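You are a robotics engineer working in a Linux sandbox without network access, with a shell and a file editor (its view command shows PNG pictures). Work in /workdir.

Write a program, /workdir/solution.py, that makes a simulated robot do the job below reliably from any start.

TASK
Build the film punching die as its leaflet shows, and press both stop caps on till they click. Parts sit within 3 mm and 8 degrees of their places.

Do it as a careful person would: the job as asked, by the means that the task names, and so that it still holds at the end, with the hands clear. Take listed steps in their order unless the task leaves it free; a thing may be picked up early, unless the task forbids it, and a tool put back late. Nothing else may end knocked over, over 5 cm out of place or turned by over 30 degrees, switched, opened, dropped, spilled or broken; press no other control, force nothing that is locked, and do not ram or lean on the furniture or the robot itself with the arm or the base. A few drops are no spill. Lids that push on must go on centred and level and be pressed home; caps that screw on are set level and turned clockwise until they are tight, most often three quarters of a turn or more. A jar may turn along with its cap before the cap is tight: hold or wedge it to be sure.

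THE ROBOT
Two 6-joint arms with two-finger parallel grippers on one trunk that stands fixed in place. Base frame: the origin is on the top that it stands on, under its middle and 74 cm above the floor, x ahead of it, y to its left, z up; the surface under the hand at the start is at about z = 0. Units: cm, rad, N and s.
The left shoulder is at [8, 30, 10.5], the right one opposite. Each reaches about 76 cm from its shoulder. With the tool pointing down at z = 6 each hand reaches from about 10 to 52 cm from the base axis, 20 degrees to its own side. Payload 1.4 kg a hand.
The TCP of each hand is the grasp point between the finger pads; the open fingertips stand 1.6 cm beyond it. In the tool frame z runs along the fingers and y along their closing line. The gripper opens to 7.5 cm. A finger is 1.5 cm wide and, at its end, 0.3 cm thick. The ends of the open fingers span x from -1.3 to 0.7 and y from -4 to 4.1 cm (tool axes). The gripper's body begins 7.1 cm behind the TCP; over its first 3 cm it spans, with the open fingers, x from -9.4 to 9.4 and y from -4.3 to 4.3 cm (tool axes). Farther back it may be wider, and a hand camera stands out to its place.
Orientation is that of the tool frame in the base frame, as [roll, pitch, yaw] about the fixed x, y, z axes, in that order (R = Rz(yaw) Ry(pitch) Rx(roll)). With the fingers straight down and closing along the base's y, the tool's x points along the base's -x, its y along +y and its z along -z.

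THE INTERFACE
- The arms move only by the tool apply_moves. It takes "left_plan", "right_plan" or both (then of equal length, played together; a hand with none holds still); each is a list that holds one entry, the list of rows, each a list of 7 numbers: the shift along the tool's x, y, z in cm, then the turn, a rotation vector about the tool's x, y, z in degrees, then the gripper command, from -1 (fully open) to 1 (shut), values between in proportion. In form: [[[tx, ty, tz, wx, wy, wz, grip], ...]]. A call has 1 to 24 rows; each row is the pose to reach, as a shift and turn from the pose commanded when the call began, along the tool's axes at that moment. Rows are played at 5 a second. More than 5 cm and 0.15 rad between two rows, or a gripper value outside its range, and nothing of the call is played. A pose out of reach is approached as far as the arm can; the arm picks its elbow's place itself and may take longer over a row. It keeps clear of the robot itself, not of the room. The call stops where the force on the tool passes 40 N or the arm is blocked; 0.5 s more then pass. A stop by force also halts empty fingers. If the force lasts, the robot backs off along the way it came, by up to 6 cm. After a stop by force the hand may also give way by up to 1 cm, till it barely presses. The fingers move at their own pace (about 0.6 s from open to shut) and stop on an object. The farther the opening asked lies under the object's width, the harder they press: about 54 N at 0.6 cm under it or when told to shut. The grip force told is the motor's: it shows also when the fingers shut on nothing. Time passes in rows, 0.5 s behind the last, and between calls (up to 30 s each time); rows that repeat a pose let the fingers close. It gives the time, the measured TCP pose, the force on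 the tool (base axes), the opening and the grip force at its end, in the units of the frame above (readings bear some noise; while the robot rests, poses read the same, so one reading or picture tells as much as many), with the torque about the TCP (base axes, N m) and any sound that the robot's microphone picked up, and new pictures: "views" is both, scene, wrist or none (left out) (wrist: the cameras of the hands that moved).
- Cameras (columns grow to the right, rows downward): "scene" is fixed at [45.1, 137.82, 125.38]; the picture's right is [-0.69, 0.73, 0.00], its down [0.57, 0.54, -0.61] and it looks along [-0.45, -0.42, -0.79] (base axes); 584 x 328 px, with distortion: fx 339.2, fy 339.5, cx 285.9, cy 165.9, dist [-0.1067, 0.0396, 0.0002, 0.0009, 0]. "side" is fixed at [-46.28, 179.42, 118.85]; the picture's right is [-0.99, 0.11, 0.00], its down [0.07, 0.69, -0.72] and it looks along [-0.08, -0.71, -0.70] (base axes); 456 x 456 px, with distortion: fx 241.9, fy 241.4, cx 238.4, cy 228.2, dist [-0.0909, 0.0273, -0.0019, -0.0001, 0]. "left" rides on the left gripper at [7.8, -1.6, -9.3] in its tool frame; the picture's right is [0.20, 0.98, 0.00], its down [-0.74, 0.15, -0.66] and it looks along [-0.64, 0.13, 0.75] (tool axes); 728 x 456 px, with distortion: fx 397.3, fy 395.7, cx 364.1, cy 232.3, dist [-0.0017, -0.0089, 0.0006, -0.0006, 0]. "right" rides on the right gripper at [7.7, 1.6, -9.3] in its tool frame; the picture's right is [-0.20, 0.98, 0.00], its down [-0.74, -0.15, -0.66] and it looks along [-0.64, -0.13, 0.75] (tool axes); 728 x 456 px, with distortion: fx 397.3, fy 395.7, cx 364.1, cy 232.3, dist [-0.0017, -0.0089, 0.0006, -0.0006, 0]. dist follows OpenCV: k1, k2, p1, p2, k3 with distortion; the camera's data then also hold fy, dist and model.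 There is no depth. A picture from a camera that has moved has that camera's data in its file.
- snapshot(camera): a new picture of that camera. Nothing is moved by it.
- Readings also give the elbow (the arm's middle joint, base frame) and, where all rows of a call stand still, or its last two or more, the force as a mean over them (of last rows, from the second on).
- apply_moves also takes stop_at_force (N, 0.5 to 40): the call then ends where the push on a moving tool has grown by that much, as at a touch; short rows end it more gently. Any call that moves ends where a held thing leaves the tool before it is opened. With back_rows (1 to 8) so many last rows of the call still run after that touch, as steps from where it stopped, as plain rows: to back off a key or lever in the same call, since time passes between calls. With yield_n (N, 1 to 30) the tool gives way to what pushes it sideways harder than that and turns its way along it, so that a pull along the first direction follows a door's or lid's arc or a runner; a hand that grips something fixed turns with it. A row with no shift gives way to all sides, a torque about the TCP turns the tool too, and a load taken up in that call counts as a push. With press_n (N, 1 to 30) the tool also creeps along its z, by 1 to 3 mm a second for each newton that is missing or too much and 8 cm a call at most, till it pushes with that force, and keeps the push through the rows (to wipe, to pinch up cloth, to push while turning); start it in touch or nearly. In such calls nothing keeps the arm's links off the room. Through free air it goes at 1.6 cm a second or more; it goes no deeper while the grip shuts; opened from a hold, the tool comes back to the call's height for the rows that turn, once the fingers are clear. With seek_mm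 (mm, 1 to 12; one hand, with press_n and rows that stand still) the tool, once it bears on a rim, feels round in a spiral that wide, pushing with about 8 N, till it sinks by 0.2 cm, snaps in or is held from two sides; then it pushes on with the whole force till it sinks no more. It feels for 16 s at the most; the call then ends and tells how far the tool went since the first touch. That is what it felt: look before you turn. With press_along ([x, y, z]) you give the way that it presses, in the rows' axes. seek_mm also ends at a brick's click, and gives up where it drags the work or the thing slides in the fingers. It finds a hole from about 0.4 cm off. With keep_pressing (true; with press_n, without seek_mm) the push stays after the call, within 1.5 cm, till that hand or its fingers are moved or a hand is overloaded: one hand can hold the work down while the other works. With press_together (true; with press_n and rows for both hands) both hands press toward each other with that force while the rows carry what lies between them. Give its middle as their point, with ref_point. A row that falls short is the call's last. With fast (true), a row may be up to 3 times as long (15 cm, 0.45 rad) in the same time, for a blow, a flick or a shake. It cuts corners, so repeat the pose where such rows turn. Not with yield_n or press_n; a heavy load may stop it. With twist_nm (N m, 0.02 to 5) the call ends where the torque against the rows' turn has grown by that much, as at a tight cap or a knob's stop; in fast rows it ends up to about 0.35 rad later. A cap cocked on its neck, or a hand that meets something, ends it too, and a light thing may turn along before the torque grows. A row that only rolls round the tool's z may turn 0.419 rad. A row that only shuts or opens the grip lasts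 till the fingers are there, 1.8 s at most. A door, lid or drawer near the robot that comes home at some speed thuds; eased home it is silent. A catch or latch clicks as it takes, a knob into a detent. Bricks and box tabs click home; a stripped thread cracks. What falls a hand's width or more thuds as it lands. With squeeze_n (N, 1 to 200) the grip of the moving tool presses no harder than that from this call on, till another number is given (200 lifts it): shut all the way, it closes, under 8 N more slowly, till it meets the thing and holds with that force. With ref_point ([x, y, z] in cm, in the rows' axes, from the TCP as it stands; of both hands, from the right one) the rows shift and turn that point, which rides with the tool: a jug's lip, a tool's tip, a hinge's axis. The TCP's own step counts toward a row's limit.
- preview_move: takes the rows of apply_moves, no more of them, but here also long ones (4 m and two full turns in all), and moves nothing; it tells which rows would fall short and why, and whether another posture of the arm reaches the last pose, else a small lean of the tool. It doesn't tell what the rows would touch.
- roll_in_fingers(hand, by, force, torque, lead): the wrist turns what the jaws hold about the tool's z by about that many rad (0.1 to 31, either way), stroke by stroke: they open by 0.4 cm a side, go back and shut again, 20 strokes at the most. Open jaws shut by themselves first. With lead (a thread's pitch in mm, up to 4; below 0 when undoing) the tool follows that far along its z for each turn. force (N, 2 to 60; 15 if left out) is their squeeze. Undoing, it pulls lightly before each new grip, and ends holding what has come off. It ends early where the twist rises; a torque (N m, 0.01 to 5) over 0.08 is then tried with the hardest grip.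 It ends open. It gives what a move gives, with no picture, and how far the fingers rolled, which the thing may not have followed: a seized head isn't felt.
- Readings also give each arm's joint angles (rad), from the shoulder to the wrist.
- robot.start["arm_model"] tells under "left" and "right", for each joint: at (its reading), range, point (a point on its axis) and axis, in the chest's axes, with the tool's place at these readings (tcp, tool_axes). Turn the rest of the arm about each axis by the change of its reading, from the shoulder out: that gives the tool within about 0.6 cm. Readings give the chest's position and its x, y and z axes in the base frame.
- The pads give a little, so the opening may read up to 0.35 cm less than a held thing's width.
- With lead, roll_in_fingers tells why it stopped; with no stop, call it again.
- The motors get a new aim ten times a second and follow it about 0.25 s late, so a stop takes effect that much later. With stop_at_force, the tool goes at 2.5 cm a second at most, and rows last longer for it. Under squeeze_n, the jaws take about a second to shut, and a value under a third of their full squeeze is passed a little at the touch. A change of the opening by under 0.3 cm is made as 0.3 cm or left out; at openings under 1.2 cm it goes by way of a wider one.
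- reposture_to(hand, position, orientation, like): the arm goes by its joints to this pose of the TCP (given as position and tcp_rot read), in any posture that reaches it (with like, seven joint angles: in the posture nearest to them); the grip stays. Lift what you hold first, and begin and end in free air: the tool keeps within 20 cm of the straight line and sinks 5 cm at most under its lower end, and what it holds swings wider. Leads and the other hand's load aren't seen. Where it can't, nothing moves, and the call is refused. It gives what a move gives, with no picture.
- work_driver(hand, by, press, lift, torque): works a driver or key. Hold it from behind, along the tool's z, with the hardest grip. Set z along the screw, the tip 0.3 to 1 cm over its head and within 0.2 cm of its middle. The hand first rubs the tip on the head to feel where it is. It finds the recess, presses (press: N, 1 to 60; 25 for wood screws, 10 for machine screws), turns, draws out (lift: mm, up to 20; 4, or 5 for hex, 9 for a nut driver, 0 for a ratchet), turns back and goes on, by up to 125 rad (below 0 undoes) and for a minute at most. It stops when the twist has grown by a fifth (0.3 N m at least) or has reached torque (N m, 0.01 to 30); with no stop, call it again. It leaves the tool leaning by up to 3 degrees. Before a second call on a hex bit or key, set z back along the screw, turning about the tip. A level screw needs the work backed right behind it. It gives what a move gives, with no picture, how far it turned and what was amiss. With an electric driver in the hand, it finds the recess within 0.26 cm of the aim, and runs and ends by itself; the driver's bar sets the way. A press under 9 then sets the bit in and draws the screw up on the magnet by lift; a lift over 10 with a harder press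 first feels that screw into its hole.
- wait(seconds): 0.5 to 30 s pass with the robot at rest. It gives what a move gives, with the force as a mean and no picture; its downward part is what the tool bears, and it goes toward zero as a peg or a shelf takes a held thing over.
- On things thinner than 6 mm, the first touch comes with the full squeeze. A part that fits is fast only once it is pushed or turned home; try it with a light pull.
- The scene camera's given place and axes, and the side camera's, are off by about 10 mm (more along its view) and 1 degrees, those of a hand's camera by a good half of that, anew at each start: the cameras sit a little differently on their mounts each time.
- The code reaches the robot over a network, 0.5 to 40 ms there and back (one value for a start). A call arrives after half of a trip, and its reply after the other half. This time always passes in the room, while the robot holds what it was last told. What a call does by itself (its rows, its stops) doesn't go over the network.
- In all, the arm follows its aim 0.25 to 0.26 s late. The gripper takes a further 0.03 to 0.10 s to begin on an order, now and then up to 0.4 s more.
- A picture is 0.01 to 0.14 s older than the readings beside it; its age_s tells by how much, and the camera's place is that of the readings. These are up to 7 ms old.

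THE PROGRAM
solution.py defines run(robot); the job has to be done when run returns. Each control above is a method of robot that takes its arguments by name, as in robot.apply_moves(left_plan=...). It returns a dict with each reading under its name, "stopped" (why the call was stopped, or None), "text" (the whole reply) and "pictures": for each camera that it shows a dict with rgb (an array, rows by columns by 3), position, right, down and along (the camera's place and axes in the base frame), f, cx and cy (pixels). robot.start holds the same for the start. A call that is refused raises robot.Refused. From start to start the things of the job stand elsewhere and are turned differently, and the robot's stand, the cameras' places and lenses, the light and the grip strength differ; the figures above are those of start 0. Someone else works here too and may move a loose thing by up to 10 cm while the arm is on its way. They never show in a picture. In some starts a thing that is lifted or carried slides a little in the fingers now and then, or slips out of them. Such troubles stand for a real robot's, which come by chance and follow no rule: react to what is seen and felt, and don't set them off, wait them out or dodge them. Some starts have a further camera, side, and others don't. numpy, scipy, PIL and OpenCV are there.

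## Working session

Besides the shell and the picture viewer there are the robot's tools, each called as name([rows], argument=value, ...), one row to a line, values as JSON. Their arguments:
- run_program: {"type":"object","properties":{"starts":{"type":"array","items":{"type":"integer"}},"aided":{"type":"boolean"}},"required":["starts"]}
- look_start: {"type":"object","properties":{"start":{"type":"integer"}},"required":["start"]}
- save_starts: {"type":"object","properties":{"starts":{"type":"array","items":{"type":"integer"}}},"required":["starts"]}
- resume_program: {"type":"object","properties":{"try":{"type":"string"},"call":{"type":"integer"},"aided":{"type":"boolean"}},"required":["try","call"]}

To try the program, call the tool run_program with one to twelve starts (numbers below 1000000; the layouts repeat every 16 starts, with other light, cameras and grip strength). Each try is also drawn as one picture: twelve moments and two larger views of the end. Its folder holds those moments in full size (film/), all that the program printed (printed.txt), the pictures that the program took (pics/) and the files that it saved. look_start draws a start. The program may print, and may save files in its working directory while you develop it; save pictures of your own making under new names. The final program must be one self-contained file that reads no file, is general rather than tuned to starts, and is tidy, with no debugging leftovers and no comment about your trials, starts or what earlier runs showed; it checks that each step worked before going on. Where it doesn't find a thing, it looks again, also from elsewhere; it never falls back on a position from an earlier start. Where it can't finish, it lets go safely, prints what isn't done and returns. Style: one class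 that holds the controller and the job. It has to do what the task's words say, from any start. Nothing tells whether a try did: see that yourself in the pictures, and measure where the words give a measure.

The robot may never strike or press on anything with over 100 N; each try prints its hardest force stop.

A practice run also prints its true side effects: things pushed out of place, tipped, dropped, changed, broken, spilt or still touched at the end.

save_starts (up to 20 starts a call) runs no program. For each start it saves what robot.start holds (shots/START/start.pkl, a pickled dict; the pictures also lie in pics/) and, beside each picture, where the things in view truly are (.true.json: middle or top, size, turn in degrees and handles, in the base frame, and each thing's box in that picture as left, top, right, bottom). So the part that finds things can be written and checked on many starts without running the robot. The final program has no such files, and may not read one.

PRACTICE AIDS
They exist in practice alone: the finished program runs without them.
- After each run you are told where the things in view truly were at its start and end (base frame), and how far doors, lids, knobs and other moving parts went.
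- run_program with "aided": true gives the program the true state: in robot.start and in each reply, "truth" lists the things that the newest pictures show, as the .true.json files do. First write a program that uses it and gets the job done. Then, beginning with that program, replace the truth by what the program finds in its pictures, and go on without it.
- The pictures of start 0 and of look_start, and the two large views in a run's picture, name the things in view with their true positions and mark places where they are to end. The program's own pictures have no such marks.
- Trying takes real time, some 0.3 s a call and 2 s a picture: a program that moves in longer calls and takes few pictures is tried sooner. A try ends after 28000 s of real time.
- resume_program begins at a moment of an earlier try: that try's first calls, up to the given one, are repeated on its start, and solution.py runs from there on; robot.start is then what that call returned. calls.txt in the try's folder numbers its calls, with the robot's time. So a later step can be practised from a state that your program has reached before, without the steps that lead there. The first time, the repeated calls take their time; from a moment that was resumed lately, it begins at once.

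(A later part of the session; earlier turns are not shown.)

run_program(starts=[256,257,258,259,260,261,262,263], aided=true)

```text
start 256: the program ran to its end; ended at 884 s after 451 calls; force stops 0; side effects: none; picture: runs/041_start256/film.png
truly, at the start (base frame, cm): black die plate middle [34.2, 64.0, 0.5], turned 168.0 degrees; brass guide plate middle [10.4, 52.2, 0.4], turned 57.0 degrees; red top plate middle [40.8, 29.3, 0.6], turned 58.0 degrees; window punch middle [40.3, 52.3, 1.7], turned 51.0 degrees; black stop cap middle [48.5, 12.4, 0.9], turned 107.0 degrees; black stop cap middle [39.5, 10.8, 0.9], turned -126.0 degrees; scrap tray middle [31.5, -39.0, 1.1], turned -90.0 degrees; black front bezel middle [28.0, -19.0, 3.8], turned -90.0 degrees; display leaflet middle [58.9, -19.0, 13.3], turned -90.0 degrees; punching die leaflet middle [61.6, 36.2, 13.3], turned -88.0 degrees; cracked screen middle [25.5, 0.5, 1.6], turned -87.0 degrees
truly, at the end (base frame, cm): black die plate middle [27.6, 40.5, 2.7], turned 90.0 degrees; brass guide plate middle [30.4, 57.2, 0.4], turned -39.0 degrees; red top plate middle [40.8, 29.3, 0.6], turned 58.0 degrees; window punch middle [40.3, 52.3, 1.7], turned 51.0 degrees; square punch middle [18.4, 18.5, 1.7], turned 82.0 degrees; pilot punch middle [35.2, 14.3, 1.7], turned -44.0 degrees; yellow die spring middle [13.7, 26.8, 1.9], turned -72.0 degrees; steel dowel middle [27.5, 35.5, 2.8], turned 15.0 degrees; yellow die spring middle [18.9, 9.0, 1.9], turned 141.0 degrees; black stop cap middle [39.5, 10.8, 0.9], turned -126.0 degrees; black front bezel middle [28.0, -19.0, 3.8], turned -90.0 degrees; scrap tray middle [31.5, -39.0, 1.1], turned -90.0 degrees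; display leaflet middle [58.9, -19.0, 13.3], turned -90.0 degrees; cracked screen middle [25.5, 0.5, 1.6], turned -87.0 degrees; punching die leaflet middle [61.6, 36.2, 13.3], turned -88.0 degrees
Trying again: the die plate slipped out of the fingers.
Trying again: the guide plate slipped out of the fingers.
Trying again: the guide plate is not where it was seen.
The guide plate is nowhere to be seen.
Not done: guide plate, pilot punch, square punch, window punch, spring, spring, top plate, cap, cap

start 257: the program ran to its end; ended at 919 s after 628 calls; force stops 0; side effects: pd die was dropped, not set down; pd guide was dropped, not set down; pd top was dropped, not set down; picture: runs/041_start257/film.png
truly, at the start (base frame, cm): black die plate middle [35.2, 36.0, 0.5], turned 3.0 degrees; brass guide plate middle [12.7, 6.4, 0.4], turned -174.0 degrees; red top plate middle [41.1, 12.6, 0.6], turned 70.0 degrees; window punch middle [25.7, 27.8, 1.7], turned 27.0 degrees; cracked screen middle [25.5, -29.5, 1.6], turned -87.0 degrees; black front bezel middle [28.0, -49.0, 3.8], turned -90.0 degrees; new screen middle [28.0, -49.0, 2.6], turned -90.0 degrees; panel back case middle [28.0, -49.0, 2.9], turned -90.0 degrees; display leaflet middle [58.9, -49.0, 13.3], turned -90.0 degrees; punching die leaflet middle [60.2, 3.4, 13.3], turned -83.0 degrees; scrap tray middle [31.5, -69.0, 1.1], turned -90.0 degrees
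truly, at the end (base frame, cm): black die plate middle [27.5, 10.5, 2.7], turned -90.0 degrees; brass guide plate middle [27.5, 10.5, 3.6], turned -90.0 degrees; red top plate middle [27.5, 10.5, 6.6], turned -90.0 degrees; window punch middle [26.8, 8.6, 4.2], turned -90.0 degrees; black stop cap middle [27.5, 18.3, 8.2], turned 21.0 degrees; cracked screen middle [25.5, -29.5, 1.6], turned -87.0 degrees; silver thumb nut middle [28.0, -43.4, 4.9], turned -90.0 degrees; black front bezel middle [28.0, -49.0, 3.8], turned -90.0 degrees; clear cover window middle [28.0, -49.0, 3.2], turned -90.0 degrees; new screen middle [28.0, -49.0, 2.6], turned -90.0 degrees; panel back case middle [28.0, -49.0, 2.9], turned -90.0 degrees; blue plug middle [29.9, 54.3, 0.6], turned -180.0 degrees; red plug middle [34.0, 56.3, 0.6], turned 180.0 degrees; display leaflet middle [58.9, -49.0, 13.3], turned -90.0 degrees; punching die leaflet middle [60.2, 3.4, 13.3], turned -83.0 degrees
Trying again: the die plate slipped out of the fingers.
Trying again: the guide plate slipped out of the fingers.
Trying again: the top plate slipped out of the fingers.
The die is built and both caps have clicked.

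start 258: the program ran to its end; ended at 681 s after 310 calls; force stops 0; side effects: none; picture: runs/041_start258/film.png
truly, at the start (base frame, cm): black die plate middle [36.4, 55.6, 0.5], turned 81.0 degrees; brass guide plate middle [15.8, 46.7, 0.4], turned 17.0 degrees; red top plate middle [38.5, 33.1, 0.6], turned -88.0 degrees; window punch middle [38.3, 19.4, 1.7], turned -102.0 degrees; yellow die spring middle [43.6, 2.2, 1.9], turned -87.0 degrees; yellow die spring middle [48.3, 23.4, 1.9], turned -82.0 degrees; black stop cap middle [42.9, 20.6, 0.9], turned -64.0 degrees; black front bezel middle [28.0, -29.0, 3.8], turned -90.0 degrees; silver thumb nut middle [28.0, -23.4, 4.9], turned -90.0 degrees; new screen middle [28.0, -29.0, 2.6], turned -90.0 degrees; panel back case middle [28.0, -29.0, 2.9], turned -90.0 degrees; display leaflet middle [58.9, -29.0, 13.3], turned -90.0 degrees; punching die leaflet middle [62.2, 37.5, 13.3], turned -90.0 degrees; scrap tray middle [31.5, -49.0, 1.1], turned -90.0 degrees; cracked screen middle [25.5, -9.5, 1.6], turned -87.0 degrees
truly, at the end (base frame, cm): black die plate middle [21.1, 33.0, 2.1], turned 5.0 degrees; brass guide plate middle [15.8, 46.7, 0.4], turned 17.0 degrees; red top plate middle [38.5, 33.1, 0.6], turned -88.0 degrees; window punch middle [38.3, 19.4, 1.7], turned -102.0 degrees; square punch middle [14.9, 28.3, 1.7], turned -124.0 degrees; steel dowel middle [27.5, 35.5, 2.8], turned -166.0 degrees; yellow die spring middle [43.6, 2.2, 1.9], turned -87.0 degrees; steel dowel middle [27.5, 25.5, 2.8], turned -29.0 degrees; yellow die spring middle [48.3, 23.4, 1.9], turned -82.0 degrees; black stop cap middle [16.6, 10.4, 0.9], turned 55.0 degrees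; black stop cap middle [42.9, 20.6, 0.9], turned -64.0 degrees; silver thumb nut middle [28.0, -23.4, 4.9], turned -90.0 degrees; black front bezel middle [28.0, -29.0, 3.8], turned -90.0 degrees; new screen middle [28.0, -29.0, 2.6], turned -90.0 degrees; panel back case middle [28.0, -29.0, 2.9], turned -90.0 degrees; cracked screen middle [25.5, -9.5, 1.6], turned -87.0 degrees
Trying again: the die plate slipped out of the fingers.
Trying again: no grasp reaches the die plate.
Trying again: no grasp reaches the die plate.
Trying again: no grasp reaches the die plate.
Trying again: no grasp reaches the die plate.
Trying again: no grasp reaches the die plate.
Trying again: no grasp reaches the die plate.
Trying again: no grasp reaches the die plate.
Trying again: no grasp reaches the die plate.
The die plate is nowhere to be seen.
Not done: die plate, guide plate, pilot punch, square punch, window punch, spring, spring, top plate, cap, cap

start 259: the program ran to its end; ended at 769 s after 431 calls; force stops 0; side effects: none; picture: runs/041_start259/film.png
truly, at the start (base frame, cm): black die plate middle [13.2, 2.3, 0.5], turned 140.0 degrees; brass guide plate middle [34.0, 29.7, 0.4], turned 168.0 degrees; red top plate middle [38.5, 11.0, 0.6], turned -90.0 degrees; window punch middle [15.1, 24.4, 1.7], turned -78.0 degrees; square punch middle [41.9, -5.3, 1.7], turned 127.0 degrees; yellow die spring middle [46.5, -1.5, 1.9], turned 104.0 degrees; yellow die spring middle [19.6, -16.4, 1.9], turned -93.0 degrees; black stop cap middle [47.7, 15.7, 0.9], turned -6.0 degrees; black stop cap middle [17.2, -9.8, 0.9], turned 20.0 degrees; cracked screen middle [25.5, -29.5, 1.6], turned -87.0 degrees; silver thumb nut middle [28.0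, -43.4, 4.9], turned -90.0 degrees; black front bezel middle [28.0, -49.0, 3.8], turned -90.0 degrees; clear cover window middle [28.0, -49.0, 3.2], turned -90.0 degrees; new screen middle [28.0, -49.0, 2.6], turned -90.0 degrees; panel back case middle [28.0, -49.0, 2.9], turned -90.0 degrees; punching die leaflet middle [62.3, 17.1, 13.3], turned -90.0 degrees
truly, at the end (base frame, cm): black die plate middle [27.5, 10.5, 2.7], turned -90.0 degrees; brass guide plate middle [34.3, 23.9, 1.1], turned -38.0 degrees; red top plate middle [38.5, 11.0, 0.6], turned -90.0 degrees; window punch middle [15.1, 24.4, 1.7], turned -78.0 degrees; square punch middle [41.9, -5.3, 1.7], turned 127.0 degrees; yellow die spring middle [46.5, -1.5, 1.9], turned 104.0 degrees; yellow die spring middle [19.6, -16.4, 1.9], turned -93.0 degrees; black stop cap middle [47.7, 15.7, 0.9], turned -6.0 degrees; black stop cap middle [17.2, -9.8, 0.9], turned 20.0 degrees; cracked screen middle [25.5, -29.5, 1.6], turned -87.0 degrees; silver thumb nut middle [28.0, -43.4, 4.9], turned -90.0 degrees; black front bezel middle [28.0, -49.0, 3.8], turned -90.0 degrees; clear cover window middle [28.0, -49.0, 3.2], turned -90.0 degrees; new screen middle [28.0, -49.0, 2.6], turned -90.0 degrees; panel back case middle [28.0, -49.0, 2.9], turned -90.0 degrees; silver thumb nut middle [28.0, -54.6, 4.9], turned -90.0 degrees
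Trying again: the die plate slipped out of the fingers.
Checking the seat: the guide plate slipped out of the fingers.
Trying again: the guide plate is not on its seat.
Trying again: the fingers did not get hold of the guide plate.
Trying again: the guide plate is not where it was seen.
Trying again: the guide plate is not where it was seen.
Trying again: the guide plate is not where it was seen.
Trying again: the guide plate is not where it was seen.
Trying again: the guide plate is not where it was seen.
The guide plate is nowhere to be seen.
Not done: guide plate, pilot punch, square punch, window punch, spring, spring, top plate, cap, cap

start 260: the program ran to its end; ended at 1711 s after 932 calls; force stops 0; side effects: none; picture: runs/041_start260/film.png
truly, at the start (base frame, cm): black die plate middle [37.5, 20.1, 0.5], turned -155.0 degrees; brass guide plate middle [10.2, 5.5, 0.4], turned 75.0 degrees; red top plate middle [38.0, -0.1, 0.6], turned -87.0 degrees; window punch middle [44.0, -20.5, 1.7], turned 136.0 degrees; yellow die spring middle [45.6, 12.1, 1.9], turned 103.0 degrees; yellow die spring middle [44.6, -2.8, 1.9], turned -173.0 degrees; black stop cap middle [39.8, -14.5, 0.9], turned -137.0 degrees; cracked screen middle [25.5, -39.5, 1.6], turned -87.0 degrees; red plug middle [34.0, 46.3, 0.6], turned 180.0 degrees; blue plug middle [29.9, 44.3, 0.6], turned -180.0 degrees; black plug middle [25.8, 45.5, 0.6], turned 180.0 degrees; yellow plug middle [21.7, 43.5, 0.6], turned 180.0 degrees; silver thumb nut middle [28.0, -53.4, 4.9], turned -90.0 degrees; green plug middle [17.6, 44.8, 0.6], turned 180.0 degrees; punching die leaflet middle [58.3, 6.6, 13.3], turned -90.0 degrees; black front bezel middle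 [28.0, -59.0, 3.8], turned -90.0 degrees
truly, at the end (base frame, cm): 
Checking the seat: the die plate slipped out of the fingers.
Trying again: the die plate is not on its seat.
Trying again: no grasp reaches the die plate.
Trying again: no grasp reaches the die plate.
Trying again: no grasp reaches the die plate.
Trying again: the die plate has shifted in the fingers.
Trying again: the die plate has shifted in the fingers.
Trying again: the die plate has shifted in the fingers.
Trying again: the die plate has shifted in the fingers.
Trying again: the die plate has shifted in the fingers.
Trying again: the die plate has shifted in the fingers.
Trying again: the die plate has shifted in the fingers.
Trying again: the die plate has shifted in the fingers.
Trying again: the die plate is not where it was seen.
The die plate is nowhere to be seen.
Not done: die plate, guide plate, pilot punch, square punch, window punch, spring, spring, top plate, cap, cap

start 261: the program ran to its end; ended at 649 s after 300 calls; force stops 0; side effects: none; picture: runs/041_start261/film.png
truly, at the start (base frame, cm): black die plate middle [26.0, 60.5, 0.5], turned 130.0 degrees; brass guide plate middle [13.0, 45.6, 0.4], turned -73.0 degrees; red top plate middle [38.7, 54.0, 0.6], turned -91.0 degrees; window punch middle [39.0, 26.0, 1.7], turned 60.0 degrees; yellow die spring middle [49.0, 12.4, 1.9], turned 126.0 degrees; black stop cap middle [39.5, 40.1, 0.9], turned 122.0 degrees; scrap tray middle [31.5, -39.0, 1.1], turned -90.0 degrees; black front bezel middle [28.0, -19.0, 3.8], turned -90.0 degrees; new screen middle [28.0, -19.0, 2.6], turned -90.0 degrees; panel back case middle [28.0, -19.0, 2.9], turned -90.0 degrees; display leaflet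 middle [58.9, -19.0, 13.3], turned -90.0 degrees; punching die leaflet middle [59.2, 42.2, 13.3], turned -82.0 degrees; cracked screen middle [25.5, 0.5, 1.6], turned -87.0 degrees
truly, at the end (base frame, cm): black die plate middle [19.1, 42.9, 0.5], turned -78.0 degrees; brass guide plate middle [12.1, 45.6, 0.4], turned -74.0 degrees; red top plate middle [38.7, 54.0, 0.6], turned -91.0 degrees; window punch middle [39.0, 26.0, 1.7], turned 60.0 degrees; square punch middle [21.3, 34.3, 0.8], turned -62.0 degrees; pilot punch middle [13.0, 33.9, 0.7], turned 129.0 degrees; steel dowel middle [27.5, 35.5, 2.8], turned 14.0 degrees; yellow die spring middle [16.0, 11.8, 1.9], turned -131.0 degrees; black stop cap middle [39.5, 40.1, 0.9], turned 122.0 degrees; black stop cap middle [14.8, 28.2, 0.9], turned -94.0 degrees; black front bezel middle [28.0, -19.0, 3.8], turned -90.0 degrees; new screen middle [28.0, -19.0, 2.6], turned -90.0 degrees; panel back case middle [28.0, -19.0, 2.9], turned -90.0 degrees; scrap tray middle [31.5, -39.0, 1.1], turned -90.0 degrees; display leaflet middle [58.9, -19.0, 13.3], turned -90.0 degrees; cracked screen middle [25.5, 0.5, 1.6], turned -87.0 degrees
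Trying again: the die plate slipped out of the fingers.
Trying again: no grasp reaches the die plate.
Trying again: no grasp reaches the die plate.
Trying again: no grasp reaches the die plate.
Trying again: no grasp reaches the die plate.
Trying again: no grasp reaches the die plate.
Trying again: no grasp reaches the die plate.
Trying again: no grasp reaches the die plate.
Trying again: no grasp reaches the die plate.
Trying again: no grasp reaches the die plate.
Trying again: no grasp reaches the die plate.
The die plate is nowhere to be seen.
Not done: die plate, guide plate, pilot punch, square punch, window punch, spring, spring, top plate, cap, cap

start 262: the program ran to its end; ended at 688 s after 377 calls; force stops 0; side effects: none; picture: runs/041_start262/film.png
truly, at the start (base frame, cm): black die plate middle [38.8, 36.4, 0.5], turned 89.0 degrees; brass guide plate middle [21.8, 41.4, 0.4], turned 65.0 degrees; red top plate middle [41.8, 12.4, 0.6], turned -75.0 degrees; window punch middle [10.3, 1.1, 1.7], turned 43.0 degrees; yellow die spring middle [33.7, 9.8, 1.9], turned 46.0 degrees; yellow die spring middle [5.9, 13.2, 1.9], turned 15.0 degrees; black stop cap middle [38.0, 25.1, 0.9], turned 64.0 degrees; black stop cap middle [47.1, -7.3, 0.9], turned -12.0 degrees; silver thumb nut middle [28.0, -33.4, 4.9], turned -90.0 degrees; black front bezel middle [28.0, -39.0, 3.8], turned -90.0 degrees; clear cover window middle [28.0, -39.0, 3.2], turned -90.0 degrees; new screen middle [28.0, -39.0, 2.6], turned -90.0 degrees; panel back case middle [28.0, -39.0, 2.9], turned -90.0 degrees; silver thumb nut middle [28.0, -44.6, 4.9], turned -90.0 degrees; cracked screen middle [25.5, -19.5, 1.6], turned -87.0 degrees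; punching die leaflet middle [60.1, 24.2, 13.3], turned -96.0 degrees
truly, at the end (base frame, cm): black die plate middle [32.9, 36.4, 0.5], turned -179.0 degrees; brass guide plate middle [21.8, 41.4, 0.4], turned 65.0 degrees; red top plate middle [41.8, 12.4, 0.6], turned -75.0 degrees; window punch middle [10.3, 1.1, 1.7], turned 43.0 degrees; square punch middle [52.6, -1.3, 1.7], turned -123.0 degrees; yellow die spring middle [33.7, 9.8, 1.9], turned 46.0 degrees; yellow die spring middle [5.9, 13.2, 1.9], turned 15.0 degrees; black stop cap middle [47.1, -7.3, 0.9], turned -12.0 degrees; silver thumb nut middle [28.0, -33.4, 4.9], turned -90.0 degrees; black front bezel middle [28.0, -39.0, 3.8], turned -90.0 degrees; clear cover window middle [28.0, -39.0, 3.2], turned -90.0 degrees; new screen middle [28.0, -39.0, 2.6], turned -90.0 degrees; silver thumb nut middle [28.0, -44.6, 4.9], turned -90.0 degrees; panel back case middle [28.0, -39.0, 2.9], turned -90.0 degrees; cracked screen middle [25.5, -19.5, 1.6], turned -87.0 degrees; display leaflet middle [58.9, -39.0, 13.3], turned -90.0 degrees
Trying again: the die plate slipped out of the fingers.
Trying again: the die plate has shifted in the fingers.
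Trying again: the die plate is not where it was seen.
Trying again: no grasp reaches the die plate.
Trying again: no grasp reaches the die plate.
Trying again: no grasp reaches the die plate.
Trying again: no grasp reaches the die plate.
Trying again: no grasp reaches the die plate.
Trying again: no grasp reaches the die plate.
Trying again: no grasp reaches the die plate.
Trying again: no grasp reaches the die plate.
The die plate is nowhere to be seen.
Not done: die plate, guide plate, pilot punch, square punch, window punch, spring, spring, top plate, cap, cap

start 263: the program ran to its end; ended at 697 s after 947 calls; force stops 0; side effects: none; picture: runs/041_start263/film.png
truly, at the start (base frame, cm): black die plate middle [32.2, 23.4, 0.5], turned 108.0 degrees; brass guide plate middle [17.6, 21.3, 0.4], turned 164.0 degrees; red top plate middle [42.7, 3.4, 0.6], turned -80.0 degrees; window punch middle [40.2, -17.8, 1.7], turned -163.0 degrees; square punch middle [54.6, -19.9, 1.7], turned 85.0 degrees; pilot punch middle [47.0, -12.9, 1.7], turned 24.0 degrees; yellow die spring middle [20.6, -11.8, 1.9], turned 4.0 degrees; black stop cap middle [51.0, -22.3, 0.9], turned 17.0 degrees; cracked screen middle [25.5, -39.5, 1.6], turned -87.0 degrees; red plug middle [34.0, 46.3, 0.6], turned 180.0 degrees; blue plug middle [29.9, 44.3, 0.6], turned -180.0 degrees; black plug middle [25.8, 45.5, 0.6], turned 180.0 degrees; yellow plug middle [21.7, 43.5, 0.6], turned 180.0 degrees; punching die leaflet middle [61.3, 9.6, 13.3], turned -88.0 degrees; green plug middle [17.6, 44.8, 0.6], turned 180.0 degrees; black front bezel middle [28.0, -59.0, 3.8], turned -90.0 degrees
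truly, at the end (base frame, cm): black die plate middle [16.1, 7.1, 0.5], turned -118.0 degrees; brass guide plate middle [17.6, 21.3, 0.4], turned 164.0 degrees; red top plate middle [42.7, 3.4, 0.6], turned -80.0 degrees; window punch middle [40.2, -17.8, 1.7], turned -163.0 degrees; square punch middle [54.6, -19.9, 1.7], turned 85.0 degrees; pilot punch middle [47.0, -12.9, 1.7], turned 24.0 degrees; yellow die spring middle [20.6, -11.8, 1.9], turned 4.0 degrees; black stop cap middle [51.0, -22.3, 0.9], turned 17.0 degrees; cracked screen middle [25.5, -39.5, 1.6], turned -87.0 degrees; blue plug middle [29.9, 44.3, 0.6], turned -180.0 degrees; yellow plug middle [21.7, 43.5, 0.6], turned 180.0 degrees; black plug middle [25.8, 45.5, 0.6], turned 180.0 degrees; red plug middle [34.0, 46.3, 0.6], turned 180.0 degrees; green plug middle [17.6, 44.8, 0.6], turned 180.0 degrees; silver thumb nut middle [28.0, -53.4, 4.9], turned -90.0 degrees; black front bezel middle [28.0, -59.0, 3.8], turned -90.0 degrees
Checking the seat: the die plate slipped out of the fingers.
Trying again: the die plate is not on its seat.
Trying again: the die plate is not where it was seen.
Trying again: the die plate is not where it was seen.
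Trying again: no grasp reaches the die plate.
Trying again: no grasp reaches the die plate.
Trying again: no grasp reaches the die plate.
Trying again: no grasp reaches the die plate.
The die plate is nowhere to be seen.
Not done: die plate, guide plate, pilot punch, square punch, window punch, spring, spring, top plate, cap, cap
```

```bash
cd /workdir; for s in 256 258 261; do echo == $s; W=200 ./lg 041_start$s 'fit|>>|offset|press' | awk '/DROP/{f=1} f' | cut -c1-220 | head -34; done
```

```text
== 256
[133] DROP die plate at [21.44 45.18 15.9 ] base [26.69 40.82]
[135] SETBACK the die plate slipped out of the fingers
[136] SEARCH die plate 0
[147] THINGS [('cap', 'loose', [47.9, 13.0])]
[147] SEARCH die plate 1
[185] THINGS [('cap', 'loose', [47.9, 13.0])]
[185] SEARCH die plate 2
[222] THINGS [('die plate', 'loose', [19.3, 57.2])]
[225] PLAN die plate [19.29 57.15] left cost 3.7 pitch 0.00 grasp 0 0 
[237] PICKED width 5.58 hold (-0.01 0.00 0.01|0.0 -0.2 0.0)
[256] ENTERED
[261] HEIGHT die plate 0.05 TRUE [27.6, 40.5, 2.7] yaw 90.0 tilt 180
[263] STEP 3 guide plate t=512 real 784
[265] PLAN guide plate [ 9.21 52.21] left cost 2.8 pitch 0.00 grasp 0 0 
[278] PICKED width 5.58 hold (-0.03 0.00 -0.05|0.0 0.1 0.0)
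[279] DROP guide plate at [22.51 48.85 16.1 ] base [26.69 40.82]
[281] SETBACK the guide plate slipped out of the fingers
[282] SEARCH guide plate 0
[291] THINGS []
[291] SEARCH guide plate 1
[328] THINGS [('guide plate', 'loose', [29.3, 57.3])]
[330] PLAN guide plate [29.33 57.32] left cost 3.4 pitch 0.00 grasp 24 24 
[333] SETBACK the guide plate is not where it was seen
[335] SEARCH guide plate 2
[373] THINGS []
[373] SEARCH guide plate 3
[411] THINGS []
[411] SEARCH guide plate 4
[449] THINGS []
[451] END t=884 real 1135
== 258
[131] DROP die plate at [28.55 34.87 15.97] base [26.45 30.99]
[133] SETBACK the die plate slipped out of the fingers
[134] SEARCH die plate 0
[145] THINGS [('spring', 'loose', [47.3, 24.5])]
[145] SEARCH die plate 1
[183] THINGS [('die plate', 'loose', [19.7, 32.3])]
[187] PLAN none
[187] DRAG TRUE [21.1, 33.0, 2.1] yaw 5.0 tilt 165
[187] WAYS die plate [19.7  32.27  3.33] [-0.04 -0.85  0.52] []
[187] DRAGGED False
[191] PLAN none
[191] DRAG TRUE [21.1, 33.0, 2.1] yaw 5.0 tilt 165
[191] WAYS die plate [19.7  32.27  3.33] [-0.04 -0.85  0.52] []
[191] DRAGGED False
[191] SEARCH die plate 2
[228] THINGS [('die plate', 'loose', [20.4, 32.5])]
[231] PLAN none
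[231] DRAG TRUE [21.1, 33.0, 2.1] yaw 5.0 tilt 165
[231] WAYS die plate [20.36 32.53  3.8 ] [-0.03 -0.88  0.47] []
[231] DRAGGED False
[233] PLAN none
[233] DRAG TRUE [21.1, 33.0, 2.1] yaw 5.0 tilt 165
[233] WAYS die plate [20.36 32.53  3.8 ] [-0.03 -0.88  0.47] []
[233] DRAGGED False
[233] SEARCH die plate 3
[270] THINGS [('die plate', 'loose', [53.2, -25.3])]
[270] PLAN none
[270] DRAG TRUE [21.1, 33.0, 2.1] yaw 5.0 tilt 165
[270] WAYS die plate [ 53.16 -25.29   2.66] [ 0.77 -0.23  0.59] []
[270] DRAGGED False
[270] PLAN none
[270] DRAG TRUE [21.1, 33.0, 2.1] yaw 5.0 tilt 165
[270] WAYS die plate [ 53.16 -25.29   2.66] [ 0.77 -0.23  0.59] []
[270] DRAGGED False
== 261
[135] DROP die plate at [26.74 44.56 16.41] base [27.92 40.44]
[137] SETBACK the die plate slipped out of the fingers
[138] SEARCH die plate 0
[147] THINGS [('die plate', 'loose', [19.4, 43.0])]
[147] PLAN none
[147] DRAG TRUE [19.1, 42.9, 0.5] yaw -78.0 tilt 0
[147] WAYS die plate [19.36 43.01  0.  ] [0. 0. 1.] []
[147] DRAGGED False
[147] PLAN none
[147] DRAG TRUE [19.1, 42.9, 0.5] yaw -78.0 tilt 0
[147] WAYS die plate [19.36 43.01  0.  ] [0. 0. 1.] []
[147] DRAGGED False
[147] SEARCH die plate 1
[185] THINGS [('die plate', 'loose', [19.4, 42.9])]
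[185] PLAN none
[185] DRAG TRUE [19.1, 42.9, 0.5] yaw -78.0 tilt 0
[185] WAYS die plate [19.42 42.91  0.  ] [0. 0. 1.] []
[185] DRAGGED False
[185] PLAN none
[185] DRAG TRUE [19.1, 42.9, 0.5] yaw -78.0 tilt 0
[185] WAYS die plate [19.42 42.91  0.  ] [0. 0. 1.] []
[185] DRAGGED False
[185] SEARCH die plate 2
[222] THINGS [('die plate', 'loose', [19.4, 42.9])]
[222] PLAN none
[222] DRAG TRUE [19.1, 42.9, 0.5] yaw -78.0 tilt 0
[222] WAYS die plate [19.44 42.92  0.  ] [0. 0. 1.] []
[222] DRAGGED False
[222] PLAN none
[222] DRAG TRUE [19.1, 42.9, 0.5] yaw -78.0 tilt 0
[222] WAYS die plate [19.44 42.92  0.  ] [0. 0. 1.] []
[222] DRAGGED False
[222] SEARCH die plate 3
[260] THINGS [('die plate', 'loose', [19.4, 42.9])]
```

```bash
cd /workdir; for d in runs/0[12]*_start* runs/03[0-6]*_start*; do if [ -f $d/log.txt ] && ! grep -q DROP $d/log.txt; then n=$(grep -c "slipped out" $d/log.txt); p=$(grep -c PICKED $d/log.txt); echo "$d picks=$p $(grep 'slipped out' $d/log.txt | sed 's/SETBACK the //; s/ slipped out of the fingers//' | tr '\n' ';')"; fi; done | awk '{split($2,a,"="); if (a[2]>=3) print}' | awk '{split($2,a,"="); tot+=a[2]; n++; if (NF>2) print} END {print n, "runs", tot, "picks"}'
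```

```text
runs/021_start11 picks=13 [474] top plate;
runs/022_start20 picks=3 [143] die plate;
runs/022_start29 picks=6 [372] die plate;
runs/030_start208 picks=15 [609] spring;[629] spring;
runs/031_start216 picks=13 [177] guide plate;
runs/031_start218 picks=13 [127] die plate;
runs/031_start219 picks=14 [171] guide plate;
runs/031_start221 picks=14 [159] die plate;[221] guide plate;
runs/032_start216 picks=14 [225] guide plate;
runs/032_start230 picks=14 [470] top plate;
runs/033_start232 picks=13 [921] cap;
runs/036_start244 picks=15 [130] die plate;[373] square punch;[628] top plate;
runs/036_start246 picks=17 [635] cap;
runs/036_start248 picks=13 [194] guide plate;
runs/036_start251 picks=4 [188] guide plate;
runs/036_start253 picks=19 [190] guide plate;[643] spring;
86 runs 1056 picks
```

```bash
cd /workdir; for s in 259 260 262 263; do echo == $s; W=200 ./lg 041_start$s 'fit|>>|offset|press' | awk '/DROP/{f=1} f' | cut -c1-200 | head -44; done
```

```text
== 259
[134] DROP die plate at [22.19 10.43 16.29] base [27.96 10.75]
[136] SETBACK the die plate slipped out of the fingers
[137] SEARCH die plate 0
[146] THINGS [('die plate', 'loose', [19.7, 11.6])]
[148] PLAN die plate [19.73 11.58] left cost 3.4 pitch 0.00 grasp 0 0 
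[160] PICKED width 5.59 hold (0.13 0.00 -0.01|0.0 -0.0 0.0)
[174] ENTERED
[179] HEIGHT die plate 0.01 TRUE [27.5, 10.5, 2.7] yaw -90.0 tilt 0
[181] STEP 3 guide plate t=290 real 372
[187] PLAN guide plate [34.1  30.15] left cost 1.9 pitch 0.00 grasp 24 24 STAGE [28.   34.64] guide plate
[201] PICKED width 5.58 hold (-0.05 0.00 -0.13|0.0 -0.2 0.0)
[201] SET DOWN
[217] PLAN guide plate [27.95 34.6 ] left cost 2.8 pitch 0.00 grasp 0 0 
[231] PICKED width 5.58 hold (-0.09 0.00 -0.10|0.0 -0.1 0.0)
[232] DROP guide plate at [23.85 14.67 16.19] base [27.97 10.74]
[237] HEIGHT guide plate -0.62 TRUE [34.3, 23.9, 1.1] yaw -38.0 tilt 173
[238] TAMP
[243] HEIGHT guide plate None TRUE [34.3, 23.9, 1.1] yaw -38.0 tilt 173
[245] SETBACK the guide plate is not on its seat
[247] PLAN guide plate [27.83 10.68] left cost 9.8 pitch 0.00 grasp 0 0 
[259] SETBACK the fingers did not get hold of the guide plate
[261] SEARCH guide plate 0
[271] THINGS [('guide plate', 'loose', [35.1, 24.5])]
[273] PLAN guide plate [35.12 24.49] left cost 11.5 pitch 0.55 grasp 17 17 
[277] SETBACK the guide plate is not where it was seen
[281] SEARCH guide plate 1
[308] THINGS [('guide plate', 'loose', [32.9, 21.8])]
[310] PLAN guide plate [32.87 21.77] left cost 6.7 pitch 0.17 grasp 3 3 
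[314] SETBACK the guide plate is not where it was seen
[317] SEARCH guide plate 2
[346] THINGS [('guide plate', 'loose', [34.1, 21.7])]
[349] PLAN guide plate [34.05 21.73] left cost 7.1 pitch 0.35 grasp 9 9 
[353] SETBACK the guide plate is not where it was seen
[355] SEARCH guide plate 3
[383] THINGS [('guide plate', 'loose', [34.4, 24.4])]
[386] PLAN guide plate [34.41 24.43] left cost 8.2 pitch -0.17 grasp 32 32 
[389] SETBACK the guide plate is not where it was seen
[391] SEARCH guide plate 4
[418] THINGS [('guide plate', 'loose', [34.4, 24.4])]
[424] PLAN guide plate [34.42 24.37] left cost 3.6 pitch 0.00 grasp 24 24 STAGE [32.   38.73] guide plate
[427] SETBACK the guide plate is not where it was seen
[431] END t=769 real 920
== 260
[154] DROP die plate at [23.9   6.68 15.49] base [27.24  0.83]
[159] HEIGHT die plate None TRUE [14.3, 9.8, 1.3] yaw -70.0 tilt 180
[160] TAMP
[164] HEIGHT die plate None TRUE [14.3, 9.8, 1.3] yaw -70.0 tilt 180
[166] SETBACK the die plate is not on its seat
[166] SEARCH die plate 0
[179] THINGS [('die plate', 'loose', [5.9, -25.9])]
[189] PLAN none
[189] DRAG TRUE [14.3, 9.8, 1.3] yaw -70.0 tilt 180
[189] WAYS die plate [  5.91 -25.91   4.11] [-0.9  -0.01  0.44] []
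[189] DRAGGED False
[197] PLAN none
[197] DRAG TRUE [14.3, 9.8, 1.3] yaw -70.0 tilt 180
[197] WAYS die plate [  5.91 -25.91   4.11] [-0.9  -0.01  0.44] []
[197] DRAGGED False
[197] SEARCH die plate 1
[223] THINGS [('die plate', 'loose', [14.1, 9.1])]
[223] PLAN none
[223] DRAG TRUE [14.3, 9.8, 1.3] yaw -70.0 tilt 180
[223] WAYS die plate [14.1   9.11  3.48] [-0.77 -0.32  0.55] [array([ 3.  ,  5.2 , -3.48]), array([ 4.  ,  6.93, -3.48])]
[239] DRAGGED True
[239] SEARCH die plate 0
[252] THINGS []
[252] SEARCH die plate 1
[279] THINGS []
[279] SEARCH die plate 2
[308] THINGS []
[308] SEARCH die plate 3
[336] THINGS [('die plate', 'loose', [15.2, 10.9])]
[339] PLAN die plate [15.2 10.9] left cost 6.3 pitch 0.00 grasp 0 0 
[353] PICKED width 5.59 hold (-0.01 0.00 0.12|0.0 0.3 0.0)
[372] SETBACK the die plate has shifted in the fingers
[375] PUT ASIDE
[376] SET DOWN
[391] PLAN die plate [27.86 22.75] left cost 4.3 pitch 0.00 grasp 0 0 
[405] PICKED width 5.59 hold (0.01 0.00 -0.09|0.0 0.1 0.0)
[423] SETBACK the die plate has shifted in the fingers
[426] PUT ASIDE
[427] SET DOWN
[442] PLAN die plate [27.97 28.94] left cost 4.2 pitch 0.00 grasp 0 0 
[455] PICKED width 5.59 hold (-0.13 0.00 -0.16|0.0 -0.2 0.0)
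[470] SETBACK the die plate has shifted in the fingers
[473] PUT ASIDE
[474] SET DOWN
== 262
[133] DROP die plate at [30.05 28.55 16.22] base [28.49 20.32]
[135] SETBACK the die plate slipped out of the fingers
[136] SEARCH die plate 0
[145] THINGS [('die plate', 'loose', [35.9, 35.5])]
[147] PLAN die plate [35.94 35.54] left cost 3.7 pitch 0.00 grasp 0 0 
[159] PICKED width 5.58 hold (-0.05 0.00 0.01|0.0 -0.2 0.0)
[172] SETBACK the die plate has shifted in the fingers
[175] PUT ASIDE
[176] SET DOWN
[192] PLAN die plate [34.04 36.17] left cost 4.3 pitch 0.00 grasp 0 0 
[195] SETBACK the die plate is not where it was seen
[197] SEARCH die plate 0
[206] THINGS []
[206] SEARCH die plate 1
[237] THINGS [('die plate', 'loose', [6.1, -26.3])]
[245] PLAN none
[245] DRAG TRUE [32.9, 36.4, 0.5] yaw -179.0 tilt 180
[245] WAYS die plate [  6.07 -26.33   3.5 ] [-0.85  0.02  0.53] []
[245] DRAGGED False
[253] PLAN none
[253] DRAG TRUE [32.9, 36.4, 0.5] yaw -179.0 tilt 180
[253] WAYS die plate [  6.07 -26.33   3.5 ] [-0.85  0.02  0.53] []
[253] DRAGGED False
[253] SEARCH die plate 2
[283] THINGS [('die plate', 'loose', [6.5, -26.5])]
[292] PLAN none
[292] DRAG TRUE [32.9, 36.4, 0.5] yaw -179.0 tilt 180
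[292] WAYS die plate [  6.51 -26.5    3.63] [-0.81  0.03  0.59] []
[292] DRAGGED False
[300] PLAN none
[300] DRAG TRUE [32.9, 36.4, 0.5] yaw -179.0 tilt 180
[300] WAYS die plate [  6.51 -26.5    3.63] [-0.81  0.03  0.59] []
[300] DRAGGED False
[300] SEARCH die plate 3
[329] THINGS [('die plate', 'loose', [6.6, -26.9])]
[338] PLAN none
[338] DRAG TRUE [32.9, 36.4, 0.5] yaw -179.0 tilt 180
[338] WAYS die plate [  6.61 -26.88   3.82] [-0.82  0.02  0.58] []
[338] DRAGGED False
[346] PLAN none
[346] DRAG TRUE [32.9, 36.4, 0.5] yaw -179.0 tilt 180
[346] WAYS die plate [  6.61 -26.88   3.82] [-0.82  0.02  0.58] []
[346] DRAGGED False
[346] SEARCH die plate 4
== 263
[139] DROP die plate at [24.2   3.46 14.73] base [26.45  0.04]
[145] HEIGHT die plate None TRUE [16.1, 7.1, 0.5] yaw -118.0 tilt 180
[146] TAMP
[152] HEIGHT die plate None TRUE [16.1, 7.1, 0.5] yaw -118.0 tilt 180
[154] SETBACK the die plate is not on its seat
[154] SEARCH die plate 0
[168] THINGS [('cap', 'loose', [49.5, -23.0])]
[168] SEARCH die plate 1
[196] THINGS [('die plate', 'loose', [14.5, 6.3])]
[200] PLAN die plate [14.54  6.25] left cost 6.4 pitch 0.35 grasp 9 9 
[204] SETBACK the die plate is not where it was seen
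[206] SEARCH die plate 2
[235] THINGS [('die plate', 'loose', [14.7, 6.6])]
[240] PLAN die plate [14.71  6.56] left cost 4.8 pitch 0.35 grasp 33 33 STAGE [28.   28.05] die plate
[244] SETBACK the die plate is not where it was seen
[246] SEARCH die plate 3
[274] THINGS [('die plate', 'loose', [5.3, 26.5])]
[278] PLAN none
[278] DRAG TRUE [16.1, 7.1, 0.5] yaw -118.0 tilt 180
[278] WAYS die plate [ 5.3  26.54  3.65] [-0.8  -0.01  0.59] [array([-6.93, -4.  , -3.65]), array([-8.  ,  0.  , -3.65])]
[597] DRAGGED False
[601] PLAN none
[601] DRAG TRUE [16.1, 7.1, 0.5] yaw -118.0 tilt 180
[601] WAYS die plate [ 5.3  26.54  3.65] [-0.8  -0.01  0.59] [array([-6.93, -4.  , -3.65]), array([-8.  ,  0.  , -3.65])]
[919] DRAGGED False
[919] SEARCH die plate 4
[945] THINGS [('die plate', 'loose', [47.1, 36.7])]
[945] PLAN none
[945] DRAG TRUE [16.1, 7.1, 0.5] yaw -118.0 tilt 180
[945] WAYS die plate [47.13 36.65  3.84] [-0.   -0.97  0.23] []
[945] DRAGGED False
[945] PLAN none
[945] DRAG TRUE [16.1, 7.1, 0.5] yaw -118.0 tilt 180
[945] WAYS die plate [47.13 36.65  3.84] [-0.   -0.97  0.23] []
[945] DRAGGED False
[947] END t=697 real 1096
```

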